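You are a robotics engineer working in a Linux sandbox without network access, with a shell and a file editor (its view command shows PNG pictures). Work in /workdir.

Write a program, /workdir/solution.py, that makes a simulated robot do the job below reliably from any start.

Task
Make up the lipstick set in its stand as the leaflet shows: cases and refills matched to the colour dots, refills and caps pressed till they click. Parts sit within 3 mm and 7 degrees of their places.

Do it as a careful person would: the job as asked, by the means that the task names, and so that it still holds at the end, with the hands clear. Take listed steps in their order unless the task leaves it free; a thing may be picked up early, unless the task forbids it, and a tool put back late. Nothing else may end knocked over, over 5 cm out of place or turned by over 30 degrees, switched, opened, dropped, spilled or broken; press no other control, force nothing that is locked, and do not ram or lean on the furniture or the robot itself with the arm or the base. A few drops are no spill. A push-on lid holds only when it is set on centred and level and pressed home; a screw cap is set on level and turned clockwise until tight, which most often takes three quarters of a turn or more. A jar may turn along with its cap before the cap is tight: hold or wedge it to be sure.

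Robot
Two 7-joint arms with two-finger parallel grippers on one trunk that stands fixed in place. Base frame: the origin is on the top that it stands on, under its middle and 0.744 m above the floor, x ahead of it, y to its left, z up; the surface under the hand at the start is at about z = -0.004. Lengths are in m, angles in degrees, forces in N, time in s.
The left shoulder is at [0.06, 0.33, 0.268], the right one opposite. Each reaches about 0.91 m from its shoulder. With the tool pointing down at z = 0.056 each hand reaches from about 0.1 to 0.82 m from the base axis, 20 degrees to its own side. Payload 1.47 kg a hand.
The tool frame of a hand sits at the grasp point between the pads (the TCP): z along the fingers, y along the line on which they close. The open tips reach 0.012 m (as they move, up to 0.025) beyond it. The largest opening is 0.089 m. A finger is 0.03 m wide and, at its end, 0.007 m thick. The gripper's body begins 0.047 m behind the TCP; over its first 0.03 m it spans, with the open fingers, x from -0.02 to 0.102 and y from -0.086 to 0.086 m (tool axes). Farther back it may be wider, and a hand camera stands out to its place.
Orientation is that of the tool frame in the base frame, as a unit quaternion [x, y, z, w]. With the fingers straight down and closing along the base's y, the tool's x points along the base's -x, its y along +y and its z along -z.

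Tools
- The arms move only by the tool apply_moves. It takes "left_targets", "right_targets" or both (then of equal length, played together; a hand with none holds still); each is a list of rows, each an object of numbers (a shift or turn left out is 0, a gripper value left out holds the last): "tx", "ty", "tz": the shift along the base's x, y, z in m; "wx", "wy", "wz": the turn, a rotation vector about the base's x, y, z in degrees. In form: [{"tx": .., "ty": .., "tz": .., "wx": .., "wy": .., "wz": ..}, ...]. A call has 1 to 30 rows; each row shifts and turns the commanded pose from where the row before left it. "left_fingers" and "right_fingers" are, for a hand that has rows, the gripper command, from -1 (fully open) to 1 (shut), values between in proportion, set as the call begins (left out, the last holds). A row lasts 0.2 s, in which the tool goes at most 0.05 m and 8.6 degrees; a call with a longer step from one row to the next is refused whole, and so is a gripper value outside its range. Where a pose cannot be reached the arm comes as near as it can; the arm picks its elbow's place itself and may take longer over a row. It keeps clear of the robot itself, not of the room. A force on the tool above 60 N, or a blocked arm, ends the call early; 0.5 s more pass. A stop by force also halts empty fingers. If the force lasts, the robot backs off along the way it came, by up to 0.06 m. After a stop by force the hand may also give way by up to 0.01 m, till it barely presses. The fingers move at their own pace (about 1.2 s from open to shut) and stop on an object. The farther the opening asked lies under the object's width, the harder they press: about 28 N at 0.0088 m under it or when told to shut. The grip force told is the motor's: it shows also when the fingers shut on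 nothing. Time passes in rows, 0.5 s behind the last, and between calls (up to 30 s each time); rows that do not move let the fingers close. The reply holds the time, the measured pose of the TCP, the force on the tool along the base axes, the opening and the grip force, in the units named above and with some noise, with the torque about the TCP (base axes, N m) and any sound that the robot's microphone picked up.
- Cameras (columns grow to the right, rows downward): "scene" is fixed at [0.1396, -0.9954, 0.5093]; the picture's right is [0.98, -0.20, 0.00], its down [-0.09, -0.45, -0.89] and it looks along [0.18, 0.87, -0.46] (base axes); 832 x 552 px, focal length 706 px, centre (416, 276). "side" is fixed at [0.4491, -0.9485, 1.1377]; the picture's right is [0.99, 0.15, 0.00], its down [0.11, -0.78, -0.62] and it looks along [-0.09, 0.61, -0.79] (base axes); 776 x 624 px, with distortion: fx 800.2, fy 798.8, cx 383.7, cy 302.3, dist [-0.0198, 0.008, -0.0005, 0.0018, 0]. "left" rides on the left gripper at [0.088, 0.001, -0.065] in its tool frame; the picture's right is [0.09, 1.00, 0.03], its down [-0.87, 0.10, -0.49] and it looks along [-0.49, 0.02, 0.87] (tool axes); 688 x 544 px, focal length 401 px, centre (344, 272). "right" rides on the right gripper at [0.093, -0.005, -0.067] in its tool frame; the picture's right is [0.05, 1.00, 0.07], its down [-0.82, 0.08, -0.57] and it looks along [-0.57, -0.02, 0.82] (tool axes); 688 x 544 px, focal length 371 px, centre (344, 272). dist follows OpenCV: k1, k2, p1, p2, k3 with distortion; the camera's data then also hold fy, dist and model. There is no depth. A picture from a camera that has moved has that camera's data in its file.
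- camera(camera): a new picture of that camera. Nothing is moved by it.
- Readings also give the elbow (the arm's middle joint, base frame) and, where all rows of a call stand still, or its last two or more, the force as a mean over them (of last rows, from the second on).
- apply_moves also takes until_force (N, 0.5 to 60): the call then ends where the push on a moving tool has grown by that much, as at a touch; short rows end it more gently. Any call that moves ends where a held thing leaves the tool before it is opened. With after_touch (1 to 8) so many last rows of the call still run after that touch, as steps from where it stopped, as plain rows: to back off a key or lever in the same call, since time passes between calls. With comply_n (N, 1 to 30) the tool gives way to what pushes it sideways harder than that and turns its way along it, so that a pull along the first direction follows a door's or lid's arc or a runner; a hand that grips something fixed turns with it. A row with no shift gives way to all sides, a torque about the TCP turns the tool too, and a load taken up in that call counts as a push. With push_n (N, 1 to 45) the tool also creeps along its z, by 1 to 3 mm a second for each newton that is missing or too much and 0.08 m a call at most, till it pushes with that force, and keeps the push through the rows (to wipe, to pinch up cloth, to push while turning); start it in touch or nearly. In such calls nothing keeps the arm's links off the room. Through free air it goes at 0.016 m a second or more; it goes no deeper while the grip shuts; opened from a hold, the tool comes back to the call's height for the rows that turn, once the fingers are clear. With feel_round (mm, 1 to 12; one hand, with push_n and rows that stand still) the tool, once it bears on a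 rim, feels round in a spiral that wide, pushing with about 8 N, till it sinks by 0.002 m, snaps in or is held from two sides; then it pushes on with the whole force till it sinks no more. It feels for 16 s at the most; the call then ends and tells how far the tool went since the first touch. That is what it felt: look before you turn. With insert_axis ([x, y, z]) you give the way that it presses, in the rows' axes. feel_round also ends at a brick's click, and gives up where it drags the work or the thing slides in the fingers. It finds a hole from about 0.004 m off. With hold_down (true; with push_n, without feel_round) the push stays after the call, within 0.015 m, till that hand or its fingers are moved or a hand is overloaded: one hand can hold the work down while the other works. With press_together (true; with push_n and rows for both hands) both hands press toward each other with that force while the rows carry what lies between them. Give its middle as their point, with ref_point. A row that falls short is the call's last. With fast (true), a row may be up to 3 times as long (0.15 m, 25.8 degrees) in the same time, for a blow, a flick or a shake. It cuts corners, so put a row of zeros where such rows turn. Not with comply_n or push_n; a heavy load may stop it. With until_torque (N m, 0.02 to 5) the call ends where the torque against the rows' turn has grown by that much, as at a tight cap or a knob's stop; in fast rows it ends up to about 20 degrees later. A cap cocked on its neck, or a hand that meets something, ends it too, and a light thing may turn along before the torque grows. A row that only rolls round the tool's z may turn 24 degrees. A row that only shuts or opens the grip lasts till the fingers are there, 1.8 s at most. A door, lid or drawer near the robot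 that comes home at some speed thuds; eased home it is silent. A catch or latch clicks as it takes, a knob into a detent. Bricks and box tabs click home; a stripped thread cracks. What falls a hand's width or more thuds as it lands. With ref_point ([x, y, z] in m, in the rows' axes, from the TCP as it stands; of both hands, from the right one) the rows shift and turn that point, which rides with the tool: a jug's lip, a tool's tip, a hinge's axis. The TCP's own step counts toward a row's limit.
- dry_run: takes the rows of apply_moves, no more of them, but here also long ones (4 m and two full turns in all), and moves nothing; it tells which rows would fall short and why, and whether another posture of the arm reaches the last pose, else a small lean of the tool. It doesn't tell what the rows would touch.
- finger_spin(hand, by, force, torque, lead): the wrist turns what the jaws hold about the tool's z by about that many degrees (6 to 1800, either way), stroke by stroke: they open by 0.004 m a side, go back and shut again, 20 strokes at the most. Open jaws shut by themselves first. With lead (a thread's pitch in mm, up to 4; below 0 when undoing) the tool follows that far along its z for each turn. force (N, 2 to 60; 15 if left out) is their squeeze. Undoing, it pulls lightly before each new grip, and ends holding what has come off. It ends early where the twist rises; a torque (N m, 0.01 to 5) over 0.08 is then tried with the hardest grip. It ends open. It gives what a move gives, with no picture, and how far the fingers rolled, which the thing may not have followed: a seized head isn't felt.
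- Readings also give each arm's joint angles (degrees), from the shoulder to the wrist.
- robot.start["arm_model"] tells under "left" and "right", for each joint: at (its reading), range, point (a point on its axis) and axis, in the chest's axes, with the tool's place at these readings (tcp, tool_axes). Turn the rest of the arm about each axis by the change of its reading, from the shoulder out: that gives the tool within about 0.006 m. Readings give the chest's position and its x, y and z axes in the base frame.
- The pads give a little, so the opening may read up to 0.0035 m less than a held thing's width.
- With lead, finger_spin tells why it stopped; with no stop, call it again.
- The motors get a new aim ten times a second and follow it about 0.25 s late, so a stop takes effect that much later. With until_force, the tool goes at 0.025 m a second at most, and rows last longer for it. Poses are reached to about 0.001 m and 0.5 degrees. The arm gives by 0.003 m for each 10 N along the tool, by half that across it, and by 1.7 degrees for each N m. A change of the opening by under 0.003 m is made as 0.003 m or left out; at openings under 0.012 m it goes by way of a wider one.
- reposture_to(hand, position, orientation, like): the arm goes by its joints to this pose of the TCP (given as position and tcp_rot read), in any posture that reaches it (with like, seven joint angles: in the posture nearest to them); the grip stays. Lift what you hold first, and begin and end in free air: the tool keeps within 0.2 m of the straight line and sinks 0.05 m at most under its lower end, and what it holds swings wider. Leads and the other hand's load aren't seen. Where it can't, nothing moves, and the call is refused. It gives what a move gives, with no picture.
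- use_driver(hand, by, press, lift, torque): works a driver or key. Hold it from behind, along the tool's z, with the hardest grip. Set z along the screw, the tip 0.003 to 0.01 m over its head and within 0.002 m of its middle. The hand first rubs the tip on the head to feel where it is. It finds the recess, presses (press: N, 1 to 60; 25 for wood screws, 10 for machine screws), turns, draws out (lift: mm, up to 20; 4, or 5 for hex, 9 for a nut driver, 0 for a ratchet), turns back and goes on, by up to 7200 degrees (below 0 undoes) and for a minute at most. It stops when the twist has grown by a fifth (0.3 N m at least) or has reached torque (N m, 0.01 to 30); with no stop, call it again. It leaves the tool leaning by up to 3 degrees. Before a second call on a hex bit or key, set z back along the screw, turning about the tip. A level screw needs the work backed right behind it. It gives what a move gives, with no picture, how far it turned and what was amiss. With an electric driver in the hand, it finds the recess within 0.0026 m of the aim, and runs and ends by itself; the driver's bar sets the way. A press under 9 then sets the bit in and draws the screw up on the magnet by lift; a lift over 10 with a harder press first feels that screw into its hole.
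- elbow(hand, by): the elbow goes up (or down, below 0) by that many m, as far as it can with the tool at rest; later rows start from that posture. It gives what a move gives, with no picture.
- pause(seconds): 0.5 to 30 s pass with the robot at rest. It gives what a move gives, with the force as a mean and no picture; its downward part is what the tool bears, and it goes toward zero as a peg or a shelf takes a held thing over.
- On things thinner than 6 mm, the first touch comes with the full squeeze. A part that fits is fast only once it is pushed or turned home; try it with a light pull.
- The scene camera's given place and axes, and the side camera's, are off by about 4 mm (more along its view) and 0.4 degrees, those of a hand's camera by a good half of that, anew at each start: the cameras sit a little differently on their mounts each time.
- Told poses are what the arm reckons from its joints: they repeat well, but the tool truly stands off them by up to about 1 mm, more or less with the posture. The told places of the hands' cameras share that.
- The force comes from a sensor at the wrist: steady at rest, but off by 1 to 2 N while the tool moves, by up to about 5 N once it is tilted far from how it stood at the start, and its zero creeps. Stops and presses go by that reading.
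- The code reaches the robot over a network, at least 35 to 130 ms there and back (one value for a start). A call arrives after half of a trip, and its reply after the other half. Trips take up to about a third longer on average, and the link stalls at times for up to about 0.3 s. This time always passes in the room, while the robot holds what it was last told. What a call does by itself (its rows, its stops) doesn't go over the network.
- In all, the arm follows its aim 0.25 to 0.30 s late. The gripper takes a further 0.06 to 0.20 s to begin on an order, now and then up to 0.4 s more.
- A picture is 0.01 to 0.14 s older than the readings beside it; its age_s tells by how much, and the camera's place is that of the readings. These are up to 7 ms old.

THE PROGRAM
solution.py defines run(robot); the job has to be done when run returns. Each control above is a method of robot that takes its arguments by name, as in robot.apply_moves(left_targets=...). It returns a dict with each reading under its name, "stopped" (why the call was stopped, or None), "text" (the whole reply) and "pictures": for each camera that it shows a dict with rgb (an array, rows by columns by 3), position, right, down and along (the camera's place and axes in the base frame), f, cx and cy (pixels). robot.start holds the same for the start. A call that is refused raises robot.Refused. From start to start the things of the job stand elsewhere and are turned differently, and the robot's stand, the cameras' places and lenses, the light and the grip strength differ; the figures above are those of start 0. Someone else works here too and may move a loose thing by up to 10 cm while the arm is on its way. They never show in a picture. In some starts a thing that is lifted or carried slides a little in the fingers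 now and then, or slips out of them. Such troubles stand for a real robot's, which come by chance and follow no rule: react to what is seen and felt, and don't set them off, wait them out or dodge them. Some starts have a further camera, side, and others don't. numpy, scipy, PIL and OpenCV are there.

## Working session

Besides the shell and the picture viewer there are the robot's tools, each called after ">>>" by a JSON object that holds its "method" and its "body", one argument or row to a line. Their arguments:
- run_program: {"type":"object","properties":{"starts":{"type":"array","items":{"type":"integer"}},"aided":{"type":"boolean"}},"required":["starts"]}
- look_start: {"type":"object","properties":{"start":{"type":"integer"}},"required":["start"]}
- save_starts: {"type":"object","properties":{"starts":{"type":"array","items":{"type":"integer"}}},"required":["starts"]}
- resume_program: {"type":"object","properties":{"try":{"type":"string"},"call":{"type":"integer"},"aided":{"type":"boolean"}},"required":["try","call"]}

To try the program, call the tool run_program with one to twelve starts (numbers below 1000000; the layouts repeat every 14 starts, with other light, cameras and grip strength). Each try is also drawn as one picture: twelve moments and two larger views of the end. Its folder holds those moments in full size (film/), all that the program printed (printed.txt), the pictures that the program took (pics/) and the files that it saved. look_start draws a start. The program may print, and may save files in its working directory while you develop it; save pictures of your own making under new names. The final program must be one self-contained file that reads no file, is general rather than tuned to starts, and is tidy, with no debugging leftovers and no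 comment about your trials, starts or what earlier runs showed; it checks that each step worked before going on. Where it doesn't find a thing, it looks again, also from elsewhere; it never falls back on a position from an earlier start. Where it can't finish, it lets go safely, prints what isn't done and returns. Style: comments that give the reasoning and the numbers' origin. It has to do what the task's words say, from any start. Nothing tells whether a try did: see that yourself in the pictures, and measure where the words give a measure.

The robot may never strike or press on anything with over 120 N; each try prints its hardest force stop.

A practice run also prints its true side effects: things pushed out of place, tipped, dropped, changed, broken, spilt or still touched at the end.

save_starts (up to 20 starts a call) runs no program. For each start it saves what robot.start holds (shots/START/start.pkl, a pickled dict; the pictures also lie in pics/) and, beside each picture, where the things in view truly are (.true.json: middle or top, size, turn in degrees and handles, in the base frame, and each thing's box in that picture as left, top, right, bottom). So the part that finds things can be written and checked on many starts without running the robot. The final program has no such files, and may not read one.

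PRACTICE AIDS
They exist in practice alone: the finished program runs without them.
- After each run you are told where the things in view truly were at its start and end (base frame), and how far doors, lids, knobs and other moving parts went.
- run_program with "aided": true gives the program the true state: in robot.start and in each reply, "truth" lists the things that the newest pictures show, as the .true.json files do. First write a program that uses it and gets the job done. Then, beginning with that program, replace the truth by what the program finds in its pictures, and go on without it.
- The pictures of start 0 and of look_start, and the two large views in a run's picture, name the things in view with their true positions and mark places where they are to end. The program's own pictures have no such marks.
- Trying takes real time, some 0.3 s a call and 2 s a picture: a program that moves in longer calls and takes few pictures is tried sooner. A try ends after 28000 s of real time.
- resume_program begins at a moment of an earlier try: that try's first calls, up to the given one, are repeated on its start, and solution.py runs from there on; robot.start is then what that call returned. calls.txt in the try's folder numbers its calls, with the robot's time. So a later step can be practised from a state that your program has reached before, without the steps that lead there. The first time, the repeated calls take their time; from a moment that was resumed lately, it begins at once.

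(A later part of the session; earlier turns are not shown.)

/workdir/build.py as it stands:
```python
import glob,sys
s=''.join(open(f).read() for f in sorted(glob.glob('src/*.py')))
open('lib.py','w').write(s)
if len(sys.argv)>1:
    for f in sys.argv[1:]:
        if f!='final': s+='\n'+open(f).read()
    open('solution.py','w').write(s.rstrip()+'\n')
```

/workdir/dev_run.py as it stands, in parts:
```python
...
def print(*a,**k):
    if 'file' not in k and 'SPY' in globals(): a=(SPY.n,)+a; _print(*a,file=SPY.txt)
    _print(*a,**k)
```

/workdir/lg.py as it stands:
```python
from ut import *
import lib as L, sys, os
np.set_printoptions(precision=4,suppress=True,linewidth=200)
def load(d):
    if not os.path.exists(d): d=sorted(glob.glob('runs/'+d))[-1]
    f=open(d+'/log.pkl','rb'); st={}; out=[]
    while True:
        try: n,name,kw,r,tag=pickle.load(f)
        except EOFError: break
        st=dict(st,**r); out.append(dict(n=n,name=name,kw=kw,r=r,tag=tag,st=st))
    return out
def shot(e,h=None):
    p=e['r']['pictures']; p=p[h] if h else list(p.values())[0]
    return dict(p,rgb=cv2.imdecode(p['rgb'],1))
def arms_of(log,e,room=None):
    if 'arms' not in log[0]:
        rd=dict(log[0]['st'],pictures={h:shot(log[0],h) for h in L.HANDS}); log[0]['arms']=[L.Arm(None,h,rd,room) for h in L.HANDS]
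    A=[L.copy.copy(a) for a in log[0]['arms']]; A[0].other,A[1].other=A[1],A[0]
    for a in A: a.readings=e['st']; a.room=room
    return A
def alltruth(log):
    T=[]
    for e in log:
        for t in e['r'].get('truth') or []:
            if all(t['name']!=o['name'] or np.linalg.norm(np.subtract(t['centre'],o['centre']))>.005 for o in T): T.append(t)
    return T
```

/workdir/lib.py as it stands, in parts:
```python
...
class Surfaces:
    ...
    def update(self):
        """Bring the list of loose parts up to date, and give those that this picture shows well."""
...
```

```bash
cd /workdir; cat > sl <<'E'
#!/bin/bash
# sl run from to
awk -v a=$2 -v b=$3 '$1+0>0{n=$1+0} n>=a&&n<=b' runs/$1/log.txt | sed -E 's/(apply|repos) (.) [0-9.]* /\1 \2 /; s/apply //; s/\[0 0 0\] //; s/  +/ /g' | grep -v -E "dry_run|^STATE" | cut -c1-${4:-170}
E
chmod +x sl; ./sl 026_start3 150 166; echo; ./sl 026_start5 350 378; for s in 3 5; do grep -E "held|sink|snap" runs/026_start$s/log.txt | sed -E 's/apply.*F/F/' | cut -c1-120; done
```

```text
150 r [ 0.7 0.4 64.8] -> [165.8 153.6 83.3] F [0.0, 0.1, -0.1] w 0.0125 
[140-150] take refill [ 0.1458 0.1643 -0.0031] right 1s
151 repos r -> [305.2 -34.1 144.8] F [-2.2, -1.7, 1.6] w 0.0125 
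152 repos l -> [509.9 548.8 295.1] F [0.1, -0.2, -0.4] w 0.0293 
153 repos l -> [544.2 251.3 272.4] F [0.5, 0.4, -0.6] w 0.0293 
154 repos l -> [278.2 38.4 192.5] F [0.2, 0.3, -0.3] w 0.0293 
156 camera left hand_over
157 camera right hand_over
 held refill 2 change [-0.1 0. -0.3] -0.5 err(tool) [-0.4 0.2 0.6] 0.5
158 l [0.4 0.2 1. ] -> [279.3 39.2 193.6] F [0.1, 0.3, -0.3] w 0.0293 
159 l [ 4.5 -13.5 -14.4] for=5 -> [283.5 25.6 179.5] F [-0.1, 0.4, -0.2] w 0.0293 
160 l [ 4.7 -13.3 -14.5] for=4 -> [288.4 11.8 164.5] F [0.2, 0.4, -0.1] w 0.0293 
161 l fin=1 -> [288.5 11.7 164.7] F [-0.8, 0.0, -0.1] w 0.0125 
162 r fin=0.36 -> [305.2 -33.6 144.7] F [-2.2, -1.8, 1.8] w 0.028 
163 l [-10.1 26.8 28.8] -> [278.3 39.2 193.8] F [0.2, 0.2, -0.1] w 0.0125 
[151-163] hand_over right True 1s
164 repos l -> [121.9 61.1 121. ] F [0.1, 0.2, -0.3] w 0.0125 
165 165 rp left [ -55. -48. 76. 140. -128. -67. -55.] [-0. 3. 1. -1. -1. 1. 3.] stopped (left hand): the held thing left the tool; the commanded pose is now the measured 
165 repos l -> [244. 121.4 133.9] F [0.0, 0.1, 0.0] w 0.0 ['stopped (left hand): the held thing left the tool; the commanded pose is now the measured one']
[164-165] insert left EXC 0s
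165 Setback: the refill slipped out of the left hand.
166 repos l -> [395.7 301.4 211.2] F [0.3, 0.4, -0.1] w 0.0 

350 l [ 0.4 -0. -19.9] for=4 -> [339.6 68.7 98.9] F [0.0, -0.1, -0.3] w 0.0208 
351 l [ 0. 0. -25.9] for=4 -> [339. 68.6 92.4] F [0.1, 0.0, 0.5] w 0.0208 ['stop']
352 l rou=4 n=9 -> [339.6 69.8 85.1] F [0.0, -0.1, -0.3] w 0.0208 ['the left tool went since the first touch: [0.0001, 0.0013, -0.0072]', 'stopped in row 3 (left hand): i
353 l [ 0. 0. -12.1] for=4 -> [339.9 69. 84.8] F [-0.2, 0.2, 0.6] w 0.0208 ['stop']
[351-353] sink True dz 2.8 0s
354 l fin=0.3 -> [339.9 69.1 84.8] F [0.0, 0.0, -0.2] w 0.0307 
355 l [ 0. 0. 61.7] -> [339.1 69.8 146.5] F [-0.1, 0.0, -0.1] w 0.0307 
[340-355] insert left None 1s
356 l fin=1 -> [339. 69.7 146.5] F [0.0, 0.3, -0.3] w 0.0 
357 repos l -> [338.8 68.6 167.1] F [-0.1, 0.0, -0.1] w 0.0 
359 camera left press_home
360 l [ 0.7 -0. -38.3] for=5 -> [339.1 68.8 128.4] F [-0.1, -0.1, 0.0] w 0.0 
361 l [ 0.8 -0.3 -19.6] for=4 -> [340.2 69.8 108.7] F [-0.1, -0.1, -0.2] w 0.0 
362 l [ 0. 0. -10.9] for=4 -> [340.4 68.4 103.1] F [0.2, 0.0, 0.5] w 0.0 ['stop']
363 l [-0.9 0.8 -2.4] -> [339.8 69.2 102.9] F [0.4, -0.3, 4.1] w 0.0 
364 l [-0.6 0.4 -2.4] -> [339.7 69.3 102.8] F [0.5, -0.1, 7.2] w 0.0 
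365 l [-0.6 0.3 -2.4] -> [340.1 68.5 102.5] F [0.0, 0.4, 12.2] w 0.0 
366 l [-0.8 0.7 -2.4] -> [340.1 68.5 102.4] F [-0.1, 0.3, 16.0] w 0.0 
367 l [-0.8 0.7 -2.4] -> [340.6 68.7 102.3] F [-0.1, 0.1, 19.0] w 0.0 
368 l [-1. 0.6 -2.4] -> [340.6 68.4 102.3] F [-0.4, 0.5, 24.7] w 0.0 
369 l [-1. 0.8 -2.4] -> [340.4 68.4 102.2] F [-0.6, 0.2, 28.0] w 0.0 
370 l [-0.9 0.8 -2.4] -> [340.1 68.3 102.2] F [0.3, 0.4, 31.3] w 0.0 
371 l [-0.8 0.8 -2.4] -> [340.1 68.5 102.1] F [-0.2, 0.3, 36.9] w 0.0 
372 l [-0.8 0.7 -2.4] -> [340.4 68.5 102. ] F [-0.3, 0.3, 40.2] w 0.0 
373 l [-0.9 0.7 -2.4] -> [340.3 68.5 102. ] F [-0.4, 0.3, 43.9] w 0.0 
374 l [-0.9 0.7 -2.4] -> [340.3 68.4 101.9] F [-0.8, 0.7, 49.5] w 0.0 
375 l [-0.3 0.3 -0.9] -> [340.7 68.5 101.9] F [-0.3, 0.6, 48.9] w 0.0 
376 l [-0.6 0.3 -1.2] -> [340.8 68.2 101.9] F [-0.9, 1.3, 52.9] w 0.0 
377 l [10.7 -8.5 29.2] -> [339.9 69.6 103. ] F [0.4, -0.3, 2.6] w 0.0 
378 l [ 0. 0. 64.] -> [339.9 69.6 165.5] F [-0.1, -0.2, -0.7] w 0.0 
[356-378] press_home left EXC 0s
378 Setback: the cap did not click.
  held case 2 change [ 0.5 -0.1  0.8] -0.3 err(tool) [-0.3 -0.   1.6] -0.3
[68-68] sink True dz 0.6 0s
  held case 2 change [ 1.2 -0.   0.3] -0.6 err(tool) [ 0.5 -0.2  1.6] -0.7
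[92-94] sink True dz 0.3 0s
  held case 2 change [ 1.1  0.  -0.2] 0.2 err(tool) [0.4 0.2 1. ] -0.1
[115-117] sink True dz -0.4 0s
  held case 2 change [-0.1 -0.   0.1] -0.3 err(tool) [ 0.6 -0.   0.5] -0.4
[137-137] sink True dz -0.1 0s
  held refill 2 change [-0.1  0.  -0.3] -0.5 err(tool) [-0.4  0.2  0.6] 0.5
165 165 rp left [ -55.  -48.   76.  140. -128.  -67.  -55.] [-0.  3.  1. -1. -1.  1.  3.] stopped (left hand): the held 
165 repos l 317.6 [0 0 0]  -> [244.  121.4 133.9] F [0.0, 0.1, 0.0] w 0.0 ['stopped (left hand): the held thing left the
  held refill 2 change [-0.2  0.  -0.5] -0.1 err(tool) [ 0.5 -0.4  0.1] 0.1
  held refill 2 change [ 0.6 -0.3 -0.8] -0.2 err(tool) [ 0.3 -0.  -0.4] -0.3
[235-235] sink True dz 1.4 0s
250 F [0.0, -0.1, 20.8] w 0.012 ['heard: snap']
  held refill 2 change [ 0.8  0.1 -0.1] -0.9 err(tool) [0.2 0.3 0.2] 1.0
  held refill 2 change [ 1.  -0.1  0.1] -0.2 err(tool) [ 0.1 -0.7 -0.2] 0.7
[323-323] sink True dz 2.1 0s
338 F [0.9, 0.2, 20.7] w 0.012 ['heard: snap']
  held refill 2 change [-0.4  0.  -1.3] 0.1 err(tool) [ 0.5  0.  -0.4] -0.4
  held refill 2 change [-0.3 -0.2  0.1] -0.2 err(tool) [-1.1  0.4  0.2] -0.4
[412-412] sink True dz 1.2 0s
428 F [1.7, 1.1, 23.8] w 0.0125 ['heard: snap']
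  held case 2 change [ 0.6 -0.  -0.4] 0.1 err(tool) [-0.2 -0.2  1. ] -0.2
[42-42] sink True dz -0.5 0s
  held case 2 change [ 0.9 -0.2 -0.6] 0.3 err(tool) [-0.9 -0.   1.9] -0.2
[63-63] sink True dz 0.2 0s
  held case 2 change [0.1 0.  0. ] -0.0 err(tool) [0.2 0.3 1.7] -0.2
[89-89] sink True dz 0.3 0s
  held case 2 change [ 0.7 -0.1 -0.5] -0.2 err(tool) [-0.4  0.2  1.4] -0.2
[112-114] sink True dz 0.2 0s
  held refill 2 change [ 0.7  0.  -0.7] -0.0 err(tool) [1.7 0.5 1.2] 0.2
  held refill 2 change [-1.5  0.1  1.1] -0.6 err(tool) [ 0.2  0.3 -0.3] -0.8
[150-150] sink True dz 3.4 0s
162 F [-0.4, 0.2, 9.4] w 0.0125 ['heard: snap']
  held refill 2 change [ 1.5 -0.2 -1.1] -0.0 err(tool) [2.2 0.8 1.6] 0.1
  held refill 2 change [-1.8 -0.1  1.2] -1.0 err(tool) [-0.1 -0.5 -0.9] -1.2
[199-199] sink True dz 2.9 0s
210 F [0.4, 0.3, 8.5] w 0.0125 ['heard: snap']
  held refill 2 change [ 0.8 -0.3 -0.5] 0.2 err(tool) [ 1.  -0.3  0.9] 0.4
  held refill 2 change [-0.4  0.   0.6] -0.8 err(tool) [ 0.9  0.3 -0.4] 0.1
[249-249] sink True dz 2.9 0s
261 F [0.3, -0.4, 8.9] w 0.0125 ['heard: snap']
  held refill 2 change [-0.5 -0.  -0.7] -0.2 err(tool) [-0.8  0.3  1.3] 0.2
  held refill 2 change [-0.9  0.2  0.4] -1.0 err(tool) [ 0.7  0.4 -0. ] -1.0
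[299-299] sink True dz 3.2 0s
311 F [-0.2, -0.1, 9.2] w 0.0125 ['heard: snap']
  held cap 2 change [-0.7  0.1 -0.2] 0.7 err(tool) [ 0.1 -0.3  1.6] -0.9
  held cap 2 change [-0.4 -0.1  0.5] -0.4 err(tool) [ 1.6 -0.1 -0.2] 0.6
352 F [0.0, -0.1, -0.3] w 0.0208 ['the left tool went since the first touch: [0.0001, 0.0013, -0.0072]', 'stopped in row
[351-353] sink True dz 2.8 0s
```

```bash
cd /workdir && grep "^352" runs/026_start5/log.txt; ./sl 026_start5 158 163; grep -h heard runs/0[01]*/printed.txt | cut -c1-200 | head; python - <<'E'
from lg import *
for d in sorted(glob.glob('runs/*/log.pkl')):
    try: l=load(d[:-8])
    except Exception as ex: continue
    for e in l:
        t=e['r'].get('text','')
        if 'heard' in t and not d.startswith(('runs/024','runs/026')): print(d,e['n'],e['tag'],[x for x in t.split('\n') if 'heard' in x],e['st']['left_grip_width'],e['st']['right_grip_width'],e['st']['left_contact_force'],e['st']['right_contact_force'])
E
cat > x_ref.py <<'E'
def run(robot):
    st=dict(robot.start)
    def look():
        r=robot.camera(camera='left')
        print([(t['name'][-5:],t['centre'],t['tilt']) for t in r['truth'] if abs(t['centre'][0]-.34)<.02 and abs(t['centre'][1]-.068)<.02])
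    def mv(dz,n=5,f=None,**k):
        r=robot.apply_moves(left_targets=[dict(tz=dz/n)]*n,**({} if f is None else dict(left_fingers=f)),**k); st.update(r)
        if 'heard' in r['text']: print([l for l in r['text'].split('\n') if 'heard' in l])
    def pull():
        mv(.012); print('pull',st['left_contact_force']); look(); mv(-.012)
    look()
    mv(.085-st['left_position'][2]); mv(0,2,1); pull()
    for F in (6,10,14,18,24):
        s=np.array([-.8,.7,-2.4])*F/4000
        r=robot.apply_moves(left_targets=[dict(zip(('tx','ty','tz'),s/5))]*5); print(r['left_position'],r['left_contact_force'],[l for l in r['text'].split('\n') if 'heard' in l])
        robot.apply_moves(left_targets=[dict(zip(('tx','ty','tz'),-s/5))]*5); pull()
E
python build.py x_ref.py
```

```text
352 apply l 568.5 [0 0 0] rou=4 n=9 -> [339.6  69.8  85.1] F [0.0, -0.1, -0.3] w 0.0208 ['the left tool went since the first touch: [0.0001, 0.0013, -0.0072]', 'stopped in row 3 (left hand): it sank and bears again, or is held from two sides; the commanded pose is now the measured one']
158 r [ 0.5 0.1 -19.4] for=4 -> [323. -14.3 76.3] F [0.1, -0.5, 0.2] w 0.0221 
159 r fin=1 -> [323.1 -14.3 76.4] F [0.1, -0.4, 0.1] w 0.0125 
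160 r [-0.8 -0.8 -2.3] -> [322.9 -14.1 76.1] F [0.1, -0.4, 3.8] w 0.0125 
161 r [-0.7 -0.9 -2.3] -> [322.8 -14.2 75.9] F [-0.2, -0.2, 7.5] w 0.0125 
162 r [-0.7 -0.9 -2.3] -> [322.6 -14.7 75. ] F [-0.4, 0.2, 9.4] w 0.0125 ['heard: snap']
163 r [2.3 2.7 5.5] -> [322.7 -14.5 75.3] F [0.1, 0.0, 0.7] w 0.0125 
step l [0.2774 0.1542 0.0687] err [ 1.7 -0.9  1.7] 0.5 F [-1.9, 2.2, 22.6] w 0.0125 27.4 ['heard: snap']
press12 l [0.2772 0.1541 0.0691] err [ 3.6 -3.1  9.5] 0.7 F [-2.3, 2.4, 23.1] w 0.0125 28.1 ['heard: snap']
```

>>> {"method": "resume_program", "body": {
  "try": "026_start5",
  "call": 355,
  "aided": true
}}

```text
start 5: the program ran to its end; ended at 611 s after 31 calls; force stops 0; side effects: lip cap is still touched; picture: runs/027_start5/film.png
truly, at the start (base frame, m): lipstick case middle [0.185, 0.135, 0.017], turned 117.0 degrees; lipstick case middle [0.2, 0.39, 0.017], turned -148.0 degrees; lipstick case middle [0.325, 0.3, 0.017], turned 37.0 degrees; lipstick case middle [0.453, 0.392, 0.017], turned 129.0 degrees; lip brush middle [0.237, -0.292, 0.047], turned -177.0 degrees; lipstick refill middle [0.382, -0.32, 0.004], turned 140.0 degrees; clear lipstick cap middle [0.242, 0.149, 0.008], turned 114.0 degrees; lipstick refill middle [0.425, -0.253, 0.004], turned 29.0 degrees; clear lipstick cap middle [0.3, 0.207, 0.008], turned 171.0 degrees; lipstick refill middle [0.335, -0.352, 0.004], turned 62.0 degrees; clear lipstick cap middle [0.422, 0.147, 0.008], turned -59.0 degrees; lipstick refill middle [0.419, -0.182, 0.004], turned -92.0 degrees; clear lipstick cap middle [0.425, 0.249, 0.008], turned 126.0 degrees; lipstick stand middle [0.32, 0.033, 0.01], turned -101.0 degrees; lipstick leaflet middle [0.636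, 0.004, 0.126], turned -89.0 degrees; refill holder middle [0.201, -0.218, 0.005], turned -64.0 degrees
truly, at the end (base frame, m): lipstick case middle [0.348, 0.108, 0.026], turned -44.0 degrees; lipstick case middle [0.34, 0.067, 0.026], turned -11.0 degrees; lipstick case middle [0.331, 0.026, 0.026], turned 27.0 degrees; lipstick case middle [0.322, -0.015, 0.026], turned 74.0 degrees; lip brush middle [0.237, -0.292, 0.047], turned -177.0 degrees; lipstick refill middle [0.348, 0.108, 0.05], turned 3.0 degrees; clear lipstick cap middle [0.339, 0.067, 0.057], turned 19.0 degrees; lipstick refill middle [0.34, 0.067, 0.05], turned -11.0 degrees; clear lipstick cap middle [0.3, 0.207, 0.008], turned 171.0 degrees; lipstick refill middle [0.331, 0.026, 0.05], turned 2.0 degrees; clear lipstick cap middle [0.422, 0.147, 0.008], turned -59.0 degrees; lipstick refill middle [0.322, -0.015, 0.05], turned -11.0 degrees; clear lipstick cap middle [0.425, 0.249, 0.008], turned 126.0 degrees; lipstick stand middle [0.324, 0.03, 0.01], turned -102.0 degrees; lipstick leaflet middle [0.636, 0.004, 0.126], turned -89.0 degrees; refill holder middle [0.201, -0.218, 0.005], turned -64.0 degrees
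[(' case', [0.34, 0.067, 0.026], 0), ('k cap', [0.339, 0.067, 0.057], 0), ('efill', [0.34, 0.067, 0.05], 0)]
pull [-0.1, 0.0, -0.3]
[(' case', [0.34, 0.067, 0.032], 0), ('k cap', [0.339, 0.067, 0.069], 0), ('efill', [0.34, 0.067, 0.056], 0)]
[0.3378, 0.0668, 0.0848] [-1.1, -0.1, 6.3] []
pull [0.0, 0.1, -0.2]
[(' case', [0.34, 0.067, 0.026], 0), ('k cap', [0.34, 0.067, 0.07], 0), ('efill', [0.34, 0.067, 0.05], 0)]
[0.338, 0.0669, 0.0848] [-1.0, 0.6, 9.9] []
pull [-0.1, -0.3, -0.3]
[(' case', [0.34, 0.067, 0.026], 0), ('k cap', [0.339, 0.067, 0.07], 0), ('efill', [0.34, 0.067, 0.05], 0)]
[0.3376, 0.067, 0.0848] [-1.1, 0.4, 15.0] []
pull [0.0, 0.0, -0.3]
[(' case', [0.339, 0.068, 0.026], 0), ('k cap', [0.339, 0.067, 0.069], 0), ('efill', [0.339, 0.068, 0.05], 0)]
[0.3379, 0.0668, 0.0847] [-2.2, 1.0, 20.0] []
pull [0.0, -0.1, -0.3]
[(' case', [0.339, 0.068, 0.026], 0), ('k cap', [0.339, 0.067, 0.069], 0), ('efill', [0.339, 0.068, 0.05], 0)]
[0.3382, 0.0668, 0.0844] [-2.1, 1.4, 26.9] []
pull [0.0, -0.1, -0.5]
[(' case', [0.34, 0.067, 0.031], 1), ('k cap', [0.339, 0.068, 0.069], 0), ('efill', [0.339, 0.067, 0.054], 1)]
```

```bash
cd /workdir && cat > x_ref.py <<'E'
def run(robot):
    st=dict(robot.start)
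    def look():
        r=robot.camera(camera='left')
        print([(t['name'][-5:],t['centre'][2],t['tilt']) for t in r['truth'] if abs(t['centre'][0]-.34)<.02 and abs(t['centre'][1]-.068)<.02])
        return r
    def mv(dz,n=5,f=None,**k):
        r=robot.apply_moves(left_targets=[dict(tz=dz/n)]*n,**({} if f is None else dict(left_fingers=f)),**k); st.update(r)
        if 'heard' in r['text']: print([l for l in r['text'].split('\n') if 'heard' in l])
    def pull():
        mv(.012); print('pull',st['left_contact_force'],end=''); look(); mv(-.012)
    r=look(); print([t for t in r['truth'] if abs(t['centre'][0]-.34)<.02 and abs(t['centre'][1]-.068)<.02])
    mv(0,2,.3); mv(.085-st['left_position'][2]); mv(0,2,1); pull(); pull()
    for F in (10,30,36,42,50):
        s=np.array([-.8,.7,-2.4])*F/4000; z=st['left_position'][2]
        r=robot.apply_moves(left_targets=[dict(zip(('tx','ty','tz'),s/10))]*10); print(r['left_position'],r['left_contact_force'],[l for l in r['text'].split('\n') if 'heard' in l])
        s[2]-=r['left_position'][2]-z
        robot.apply_moves(left_targets=[dict(zip(('tx','ty','tz'),-s/5))]*5); pull()
E
python build.py x_ref.py
```

```text
(no output)
```

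>>> {"method": "resume_program", "body": {
  "try": "026_start5",
  "call": 378,
  "aided": true
}}

```text
start 5: the program ran to its end; ended at 648 s after 35 calls; force stops 0; side effects: lip cap is still touched; picture: runs/028_start5/film.png
truly, at the start (base frame, m): lipstick case middle [0.185, 0.135, 0.017], turned 117.0 degrees; lipstick case middle [0.2, 0.39, 0.017], turned -148.0 degrees; lipstick case middle [0.325, 0.3, 0.017], turned 37.0 degrees; lipstick case middle [0.453, 0.392, 0.017], turned 129.0 degrees; lip brush middle [0.237, -0.292, 0.047], turned -177.0 degrees; lipstick refill middle [0.382, -0.32, 0.004], turned 140.0 degrees; clear lipstick cap middle [0.242, 0.149, 0.008], turned 114.0 degrees; lipstick refill middle [0.425, -0.253, 0.004], turned 29.0 degrees; clear lipstick cap middle [0.3, 0.207, 0.008], turned 171.0 degrees; lipstick refill middle [0.335, -0.352, 0.004], turned 62.0 degrees; clear lipstick cap middle [0.422, 0.147, 0.008], turned -59.0 degrees; lipstick refill middle [0.419, -0.182, 0.004], turned -92.0 degrees; clear lipstick cap middle [0.425, 0.249, 0.008], turned 126.0 degrees; lipstick stand middle [0.32, 0.033, 0.01], turned -101.0 degrees; lipstick leaflet middle [0.636, 0.004, 0.126], turned -89.0 degrees; refill holder middle [0.201, -0.218, 0.005], turned -64.0 degrees
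truly, at the end (base frame, m): lipstick case middle [0.348, 0.107, 0.026], turned -44.0 degrees; lipstick case middle [0.34, 0.066, 0.027], turned -12.0 degrees; lipstick case middle [0.331, 0.026, 0.026], turned 27.0 degrees; lipstick case middle [0.323, -0.016, 0.026], turned 75.0 degrees; lip brush middle [0.237, -0.292, 0.047], turned -177.0 degrees; lipstick refill middle [0.348, 0.107, 0.05], turned 3.0 degrees; clear lipstick cap middle [0.341, 0.066, 0.058], turned 18.0 degrees; lipstick refill middle [0.342, 0.065, 0.05], turned -12.0 degrees; clear lipstick cap middle [0.3, 0.207, 0.008], turned 171.0 degrees; lipstick refill middle [0.331, 0.026, 0.05], turned 3.0 degrees; clear lipstick cap middle [0.422, 0.147, 0.008], turned -59.0 degrees; lipstick refill middle [0.323, -0.016, 0.05], turned -11.0 degrees; clear lipstick cap middle [0.425, 0.249, 0.008], turned 126.0 degrees; lipstick stand middle [0.324, 0.029, 0.01], turned -102.0 degrees; lipstick leaflet middle [0.636, 0.004, 0.126], turned -89.0 degrees; refill holder middle [0.201, -0.218, 0.005], turned -64.0 degrees
[(' case', 0.026, 0), ('k cap', 0.057, 0), ('efill', 0.05, 0)]
[{'name': 'lipstick case', 'centre': [0.339, 0.068, 0.026], 'size': [0.02, 0.02, 0.039], 'yaw': -11.0, 'tilt': 0, 'foot_top_z': [0.007, 0.046]}, {'name': 'clear lipstick cap', 'centre': [0.338, 0.068, 0.057], 'size': [0.021, 0.021, 0.044], 'yaw': 19.0, 'tilt': 0, 'foot_top_z': [0.035, 0.079]}, {'name': 'lipstick refill', 'centre': [0.339, 0.068, 0.05], 'size': [0.012, 0.012, 0.045], 'yaw': -11.0, 'tilt': 0, 'foot_top_z': [0.028, 0.072]}]
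pull [0.0, -0.3, -0.6][(' case', 0.034, 2), ('k cap', 0.07, 1), ('efill', 0.057, 2)]
pull [-0.1, -0.2, -0.8][(' case', 0.034, 2), ('k cap', 0.069, 1), ('efill', 0.057, 2)]
[0.3404, 0.0688, 0.0854] [0.5, -0.7, 10.4] []
pull [0.0, -0.3, -0.6][(' case', 0.034, 4), ('k cap', 0.066, 1), ('efill', 0.058, 4)]
[0.3403, 0.0692, 0.0837] [-2.9, 2.3, 38.7] []
pull [0.1, 0.0, -0.5][(' case', 0.034, 3), ('k cap', 0.065, 0), ('efill', 0.058, 3)]
[0.3407, 0.0684, 0.0832] [-3.0, 2.8, 45.6] []
pull [-0.1, -0.2, -0.5][(' case', 0.033, 2), ('k cap', 0.064, 2), ('efill', 0.057, 2)]
[0.341, 0.0677, 0.0801] [-1.6, 1.5, 46.2] []
pull [0.3, -0.2, -0.5][(' case', 0.033, 1), ('k cap', 0.064, 2), ('efill', 0.057, 1)]
[0.3393, 0.069, 0.0679] [0.2, -0.9, 39.2] []
pull [0.2, 0.0, -0.7][(' case', 0.031, 4), ('k cap', 0.064, 1), ('efill', 0.055, 4)]
```

```bash
cd /workdir && cat > x_ref.py <<'E'
def run(robot):
    st=dict(robot.start)
    def look():
        r=robot.camera(camera='left')
        T={t['name'].split()[-1]:t for t in r['truth'] if abs(t['centre'][0]-.34)<.02 and abs(t['centre'][1]-.068)<.02}
        print([(k,t['centre'],t['tilt']) for k,t in T.items() if k!='refill'])
        return T
    def mv(d,n=5,f=None,**k):
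        r=robot.apply_moves(left_targets=[dict(zip(('tx','ty','tz'),np.array(d)/n))]*n,**({} if f is None else dict(left_fingers=f)),**k); st.update(r)
        if 'heard' in r['text']: print([l for l in r['text'].split('\n') if 'heard' in l]); return True
    P=lambda:np.array(st['left_position'])
    mv(np.array([.3392,.067,.085])-P()); mv(0*Z,2,1); T=look()
    c=P()+np.subtract(T['case']['centre'],T['cap']['centre'])*[1,1,0]
    for dx,dy in ((0,0),(.7,0),(0,.7),(-.7,0),(0,-.7),(1.2,1.2),(-1.2,1.2),(-1.2,-1.2),(1.2,-1.2)):
        mv(.02*Z); g=c+np.array([dx,dy,0])/1000; mv(g+.014*Z-P()); mv(g+.003*Z-P(),until_force=4); mv(-.01*Z,until_force=3)
        s=np.array([-.8,.7,-2.4])*30/4000; z=P()[2]
        h=mv(s,10); print(dx,dy,P(),st['left_contact_force'],end=''); s[2]-=P()[2]-z
        mv(-s); look()
        if h: mv(.02*Z); look(); break
E
python build.py x_ref.py
```

```text
(no output)
```

>>> {"method": "resume_program", "body": {
  "try": "026_start5",
  "call": 355,
  "aided": true
}}

```text
start 5: the program ran to its end; ended at 667 s after 66 calls; force stops 0; side effects: lip cap is still touched; picture: runs/029_start5/film.png
truly, at the start (base frame, m): lipstick case middle [0.185, 0.135, 0.017], turned 117.0 degrees; lipstick case middle [0.2, 0.39, 0.017], turned -148.0 degrees; lipstick case middle [0.325, 0.3, 0.017], turned 37.0 degrees; lipstick case middle [0.453, 0.392, 0.017], turned 129.0 degrees; lip brush middle [0.237, -0.292, 0.047], turned -177.0 degrees; lipstick refill middle [0.382, -0.32, 0.004], turned 140.0 degrees; clear lipstick cap middle [0.242, 0.149, 0.008], turned 114.0 degrees; lipstick refill middle [0.425, -0.253, 0.004], turned 29.0 degrees; clear lipstick cap middle [0.3, 0.207, 0.008], turned 171.0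 degrees; lipstick refill middle [0.335, -0.352, 0.004], turned 62.0 degrees; clear lipstick cap middle [0.422, 0.147, 0.008], turned -59.0 degrees; lipstick refill middle [0.419, -0.182, 0.004], turned -92.0 degrees; clear lipstick cap middle [0.425, 0.249, 0.008], turned 126.0 degrees; lipstick stand middle [0.32, 0.033, 0.01], turned -101.0 degrees; lipstick leaflet middle [0.636, 0.004, 0.126], turned -89.0 degrees; refill holder middle [0.201, -0.218, 0.005], turned -64.0 degrees
truly, at the end (base frame, m): lipstick case middle [0.349, 0.108, 0.026], turned -44.0 degrees; lipstick case middle [0.341, 0.066, 0.026], turned -12.0 degrees; lipstick case middle [0.332, 0.026, 0.026], turned 28.0 degrees; lipstick case middle [0.324, -0.015, 0.026], turned 75.0 degrees; lip brush middle [0.237, -0.292, 0.047], turned -177.0 degrees; lipstick refill middle [0.349, 0.108, 0.05], turned 3.0 degrees; clear lipstick cap middle [0.342, 0.066, 0.057], turned 19.0 degrees; lipstick refill middle [0.341, 0.066, 0.05], turned -12.0 degrees; clear lipstick cap middle [0.3, 0.207, 0.008], turned 171.0 degrees; lipstick refill middle [0.332, 0.026, 0.05], turned 3.0 degrees; clear lipstick cap middle [0.422, 0.147, 0.008], turned -59.0 degrees; lipstick refill middle [0.324, -0.015, 0.05], turned -10.0 degrees; clear lipstick cap middle [0.425, 0.249, 0.008], turned 126.0 degrees; lipstick stand middle [0.325, 0.029, 0.01], turned -102.0 degrees; lipstick leaflet middle [0.636, 0.004, 0.126], turned -89.0 degrees; refill holder middle [0.201, -0.218, 0.005], turned -64.0 degrees
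[('case', [0.34, 0.067, 0.026], 0), ('cap', [0.339, 0.066, 0.057], 0)]
0 0 [0.3406 0.0672 0.0839] [-2.6, 2.3, 33.2][('case', [0.341, 0.067, 0.026], 1), ('cap', [0.341, 0.067, 0.057], 1)]
0.7 0 [0.3365 0.0713 0.0843] [-0.3, 0.5, 5.3][('case', [0.341, 0.067, 0.026], 0), ('cap', [0.341, 0.067, 0.057], 0)]
0 0.7 [0.3407 0.0681 0.084 ] [-1.9, 1.0, 32.3][('case', [0.339, 0.068, 0.026], 1), ('cap', [0.34, 0.067, 0.057], 1)]
-0.7 0 [0.3403 0.0677 0.0943] [-1.3, 1.6, 32.3][('case', [0.339, 0.068, 0.026], 0), ('cap', [0.34, 0.067, 0.067], 2)]
0 -0.7 [0.3387 0.0692 0.0834] [-0.4, -0.4, 18.0][('case', [0.339, 0.068, 0.027], 1), ('cap', [0.34, 0.067, 0.057], 1)]
1.2 1.2 [0.341  0.0691 0.0834] [-2.1, 1.4, 26.9][('case', [0.34, 0.068, 0.027], 1), ('cap', [0.341, 0.068, 0.057], 1)]
-1.2 1.2 [0.3386 0.0699 0.0867] [2.5, -1.2, 15.0][('case', [0.339, 0.068, 0.028], 1), ('cap', [0.339, 0.069, 0.061], 1)]
-1.2 -1.2 [0.3388 0.0689 0.0927] [0.3, 1.3, 19.7][('case', [0.339, 0.067, 0.027], 1), ('cap', [0.339, 0.066, 0.066], 1)]
1.2 -1.2 [0.3397 0.0682 0.0836] [0.7, 0.4, 15.3][('case', [0.341, 0.066, 0.026], 0), ('cap', [0.342, 0.066, 0.057], 0)]
```

```bash
cd /workdir && ls && wc -l src/* && cat build.py ed.py && ls tries 2>/dev/null | tail -20
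```

```text
base0.py
base1.py
build.py
col.pkl
dev_collect.py
dev_log.py
dev_probe.py
dev_run.py
dev_truth.py
ed.py
gt.py
hull.py
kin0.py
lg.py
lib.py
mont.py
o.png
pads.pkl
pics
plan.py
rec.pkl
res.py
runs
sh.py
shots
show.py
sl
solution.py
src
start0
stats.pkl
t1.py
t_cam.py
t_cam2.py
t_col.py
t_feas.py
t_held.py
t_jump.py
t_parts.py
t_plot.py
t_rep.py
t_room.py
t_stand.py
t_stand2.py
t_stats.py
t_v.py
tables.pkl
ut.py
v
v_held.py
x_ref.py
z.py
  277 src/a_geometry.py
  163 src/b_things.py
  143 src/c_plan.py
  184 src/d_arm.py
  159 src/e_picture.py
   91 src/f1_stand.py
  244 src/f2_parts.py
  204 src/g_eyes.py
  107 src/h_grasps.py
  258 src/i_job.py
 1830 total
import glob,sys
s=''.join(open(f).read() for f in sorted(glob.glob('src/*.py')))
open('lib.py','w').write(s)
if len(sys.argv)>1:
    for f in sys.argv[1:]:
        if f!='final': s+='\n'+open(f).read()
    open('solution.py','w').write(s.rstrip()+'\n')
def sub(f,*pairs):
    import glob
    f=(glob.glob('src/'+f+'*') or [f])[0]; s=open(f).read()
    for a,b in zip(pairs[::2],pairs[1::2]):
        if isinstance(a,tuple):
            assert s.count(a[0])==1,(f,a[0],s.count(a[0]))
            i=s.index(a[0]); j=s.index(a[1],i+1) if a[1] else len(s); s=s[:i]+b+s[j:]
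        else:
            assert s.count(a)==1,(f,a,s.count(a)); s=s.replace(a,b)
    open(f,'w').write(s)
```

```bash
cd /workdir && cat src/i_job.py
```

```text
# --------------------------------------------------------------------------- the job

WORK_AREA = np.array([.28, 0, 0])   # searches begin between the arms
HARDEST_PRESS = 50.                 # N; push fits are said to need up to about 42


class Job:
    def __init__(self, robot):
        self.room, readings = Room(), dict(robot.start)
        self.arms = [Arm(robot, hand, readings, self.room) for hand in HANDS]
        self.arms[0].other, self.arms[1].other = self.arms[::-1]
        self.eyes = Eyes(robot, self.arms, self.room)
        self.troubles = Counter()       # setbacks by part
        self.search_from = WORK_AREA
        self.part = self.socket = None  # what is being put in now, and where
        self.to_press = None            # the arm that has put in a part which has yet to click
        self.picked_at = {}             # for each arm, the tool pose at which it took its load

    def open_sockets(self, kind):
        """Where a part of this kind can go next."""
        if kind is BRUSH:
            return [4] * ((BRUSH, 4) not in self.room.seated)
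        return [socket for socket in range(4)
                if sum(place[1] == socket for place in self.room.seated) == KINDS.index(kind)]

    def choose(self, kind):
        """The next part and its socket. There is one part of each colour, which settles close calls."""
        sockets = self.open_sockets(kind)
        parts = self.eyes.gather(kind, len(sockets), self.search_from)
        if not parts:
            raise Setback(f'no {kind.name} is to be seen')
        pairs = list(zip(parts, sockets))
        if kind in (CASE, REFILL):
            tints, colours = np.array([part.tint for part in parts]), self.room.colours[sockets]
            unlike = cdist(tints, colours) ** 2 + cdist(unit(tints), unit(colours)) ** 2
            pairs = [(parts[i], sockets[j]) for i, j in zip(*linear_sum_assignment(unlike))]
        return min(pairs, key=lambda pair: (self.troubles[pair[0]], length(pair[0].middle - self.room.stand.foot)))

    # ---- taking

    def reach(self, part):
        """Bring an open hand over a loose part; give the arm, its way down and the grasps that it is from."""
        trouble = Setback(f'the {part.kind.name} cannot be reached')
        for grasps_of, play in itertools.product((ready_grasps, makeshift_grasps), (.016, .008)):
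            plans = []
            for arm in self.arms:
                ways = Space(self.room, arm.hand, part.width + play, without=[part.foot]).ways(arm.q, grasps_of(part))
                plans += [(way.cost, arm, itertools.chain([way], ways)) for way in itertools.islice(ways, 1)]
            # After a setback chance has a say, so that the same thing isn't tried over and over.
            for _, arm, ways in sorted(plans, key=lambda plan: plan[0] + self.troubles[part] * RANDOM.random()):
                arm.set_opening(part.width + play)
                try:
                    return arm, arm.enter(ways), grasps_of
                except Setback as setback:
                    trouble = setback
        raise trouble

    def take(self, part):
        """Pick a loose part up, after a last look from just over it, and give the arm that has it."""
        planned = replace(part)
        arm, way, _ = self.reach(part)
        if part not in self.eyes.scan(self.eyes.picture(arm)):
            self.eyes.confirm(part)
            if part not in self.room.loose:
                raise Setback(f'the {part.kind.name} is gone from its place')
            arm.enter([way])
        swing = np.cross(planned.axis, part.axis)
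        if length(part.middle - planned.middle) > .008 or planned.axis @ part.axis < np.cos(12 * DEG):
            raise Setback(f'the {part.kind.name} is not where it was seen before')
        spin = Rotation.from_rotvec(swing).as_matrix()
        (over, R), (p, _) = [(part.middle + spin @ (at - planned.middle), spin @ facing) for at, facing in way.poses]
        arm.move(over, R)
        if not arm.approach(p, R):
            arm.move(over, R)
            raise Setback(f'the fingers met something on the way to the {part.kind.name}')
        try:
            arm.grip(part)
            self.room.loose.remove(part)
            self.picked_at[arm] = arm.p, arm.R
        finally:
            arm.move(over, R, step=.012)
        return arm

    def put_down(self, arm):
        """Set the part down in the open, from where any grasp can be had."""
        p, R = self.picked_at[arm]
        opening = arm.load.width + .012
        options = resting_places(self.room, p, R, arm.load.moved(p, R))
        way = arm.enter(Space(self.room, arm.hand, opening).ways(arm.q, options))
        arm.approach(*way.poses[-1])
        part = arm.carried
        arm.release(opening)
        arm.move(*way.poses[0])
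        axis = Z * np.sign(part.axis[2]) if upright(part) else unit(part.axis * [1, 1, 0])
        middle = np.r_[part.middle[:2], self.room.level + (part.height if upright(part) else part.width) / 2]
        self.room.loose.append(replace(part, foot=middle - axis * part.height / 2, axis=axis))

    def hand_over(self, giver):
        """Pass a part to the other hand, which takes it by the head. Tells whether there was room for that."""
        taker, opening = giver.other, giver.load.width + .016

        def receiving(q=None):
            p, R = (giver.p, giver.R) if q is None else tool_pose(giver.hand, q)
            hand = giver.spheres(q)[:-len(giver.load.spheres())]
            return Space(self.room, taker.hand, opening, hand).ways(taker.q, receptions(giver.load.moved(p, R), R))

        fingers = placed(hand_spheres(opening), *receptions(giver.load, np.eye(3))[0][1][-1])
        if gaps_to(fingers[fingers[:, 3] < .008], hand_spheres(giver.opening)).min() < .003:
            return False
        taker.set_opening(opening)
        ways = Space(self.room, giver.hand, giver.opening, load=giver.load).ways(giver.q, offerings(giver.load, giver.hand))
        giver.enter(way for way in itertools.islice(ways, 0, 240, 3) if next(receiving(way.postures[0]), None))
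        way = taker.enter(receiving(), other_stays=True)
        giver.load = fit_held([self.eyes.picture(arm) for arm in self.arms], giver.load, giver.p, giver.R)
        part = giver.carried
        _, (back, (p, R)) = max(receptions(part, giver.R), key=lambda option: option[1][0][1][:, 1] @ way.poses[0][1][:, 1])
        if gaps_to(placed(hand_spheres(opening), p, R), placed(hand_spheres(giver.opening), giver.p, giver.R)).min() < 0:
            return False
        taker.move(*back)
        try:
            if not taker.approach(p, R):
                raise Setback('the hands touched as one was to pass a part to the other')
            taker.grip(part)
            giver.release(opening)
        finally:
            taker.move(*back, step=.012)
        standing = Part(part.kind, WORK_AREA + self.room.level * Z, Z, part.scale)
        self.picked_at[taker] = pose_for(taker.load, standing.foot, Z, Y)
        return True

    # ---- putting in

    def insert(self, arm, socket):
        """Lower the held part into its place and let go."""
        room, kind, opening = self.room, arm.load.kind, arm.load.width + .010
        space = Space(room, arm.hand, opening, without=[room.stand.over_socket(socket)])
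        (over, planned), _ = arm.enter(space.ways(arm.q, insertions(room.stand, arm.load, socket))).poses
        home = self.eyes.take_aim(arm, socket).home(kind, socket)
        p, R = pose_for(arm.load, home.foot, Z, planned[:, 1])
        if length((p - over)[:2]) > .012 or length(rotation_between(planned, R)) > 8 * DEG:
            raise Setback(f'the {kind.name} has shifted against the stand')
        depth, arm.clicked = (kind.mouth - kind.seat) * room.scale, False
        arm.move(np.r_[p[:2], over[2]], R)
        inside = arm.approach(p + (depth + .005) * Z, R) and self.sink(arm, p[2], depth)
        if inside:
            arm.release(opening)
            room.seated.append((kind, socket))
            self.to_press = arm if kind in (REFILL, CAP) else None
        arm.rise_to(over[2])
        if not inside:
            raise Setback(f'the {kind.name} does not go into its place')

    def sink(self, arm, home, depth):
        """Go down till the part bears; if that is on the rim, feel round for the hole. Tells whether it is in."""
        arm.touch_down(home - .009)
        if arm.p[2] > home + .6 * depth:
            arm.play([{}] * 3, feel_round=4, push_n=9, insert_axis=[0, 0, -1])
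            arm.touch_down(home - .009)
        # Beside its case, a refill would go 6 mm too deep.
        return home - .0035 < arm.p[2] < home + .6 * depth

    def press(self, arm, most_slide):
        """Push down ever harder till it clicks or the part slides in the fingers.

        A pushing arm bends outward, which would drag the stand; each step allows for that.
        """
        (p, R), yielding = (arm.p, arm.R), give(arm.hand, arm.q)
        sent = np.zeros(6)
        for _ in range(25):
            step = -yielding * np.clip(HARDEST_PRESS + 1 - arm.force[2], 1, 4)
            step += .5 * np.r_[(p - arm.p) * [1, 1, 0], rotation_between(arm.R, R)]
            sent += step
            arm.shift(step[:3], step[3:], step=.002)
            if arm.clicked or arm.force[2] > HARDEST_PRESS or p[2] - arm.p[2] > most_slide:
                break
        back = np.r_[(arm.p[2] - p[2]) * Z, 0, 0, 0] - sent
        arm.shift(back[:3], back[3:], step=.005)

    def press_home(self, arm, kind, socket):
        """Press a part that has settled in its place till it clicks.

        A cap is pressed on its top with the shut fingertips. A refill is gripped by its
        barrel, to spare the lipstick; if the pads slide, they are set on its collar.
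        """
        room, part = self.room, self.room.stand.home(kind, socket)
        opening, holds = (0, [part.height]) if kind is CAP else (part.width + .010, [None, part.firm + .002])
        space = Space(room, arm.hand, opening, without=[part.foot])
        arm.set_opening(opening)
        (over, R), _ = arm.enter(space.ways(arm.q, insertions(room.stand, held_by_head(part, holds[0]), socket))).poses
        part = self.eyes.locate_stand(self.eyes.picture(arm)).home(kind, socket)
        for hold in holds:
            p, _ = pose_for(held_by_head(part, hold), part.foot + .001 * Z, Z, R[:, 1])
            if kind is CAP:
                arm.approach(p + .006 * Z, R)
                arm.touch_down(p[2] - .005)
                there = abs(arm.p[2] - p[2]) < .0035
            else:
                there = arm.approach(p, R)
                if there:
                    arm.set_opening(0)
                    there = abs(arm.opening - part.width) < .003
            if there:
                self.press(arm, .004)
            arm.set_opening(opening)
            if arm.clicked or not there:
                break
        arm.rise_to(over[2])
        if not there:
            raise Setback(f'the {kind.name} is not felt in its place')
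        if not arm.clicked:
            raise Setback(f'the {kind.name} did not click')
        self.to_press = None

    def deliver(self, arm, socket):
        if arm.load.axis[2] > -.8:
            if not self.hand_over(arm):
                return self.put_down(arm)
            arm = arm.other
        self.insert(arm, socket)

    def fill(self, kind):
        """Put in all the parts of one kind."""
        setbacks = 0
        while self.open_sockets(kind) or self.to_press:
            try:
                if self.to_press:
                    self.press_home(self.to_press, kind, self.socket)
                    continue
                arm = next((arm for arm in self.arms if arm.load), None)
                if not arm:
                    self.part, self.socket = self.choose(kind)
                    self.search_from = self.part.middle
                    arm = self.take(self.part)
                self.deliver(arm, self.socket)
            except Setback as setback:
                print(f'Setback: {setback.args[0]}.')
                setbacks += 1
                self.troubles[self.part] += 1
                if isinstance(setback, Slipped):
                    self.search_from = setback.args[1].middle * [1, 1, 0]
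                if setbacks > 4:
                    raise

    def work(self):
        for kind in KINDS:
            self.fill(kind)

    def run(self):
        self.eyes.find_room()
        for picture in self.eyes.find_blocks(WORK_AREA):
            Surfaces(picture, self.room).update()
        for kind in KINDS:
            self.eyes.gather(kind, 1 if kind is BRUSH else 4, WORK_AREA)
        self.work()


def run(robot):
    Job(robot).run()
```

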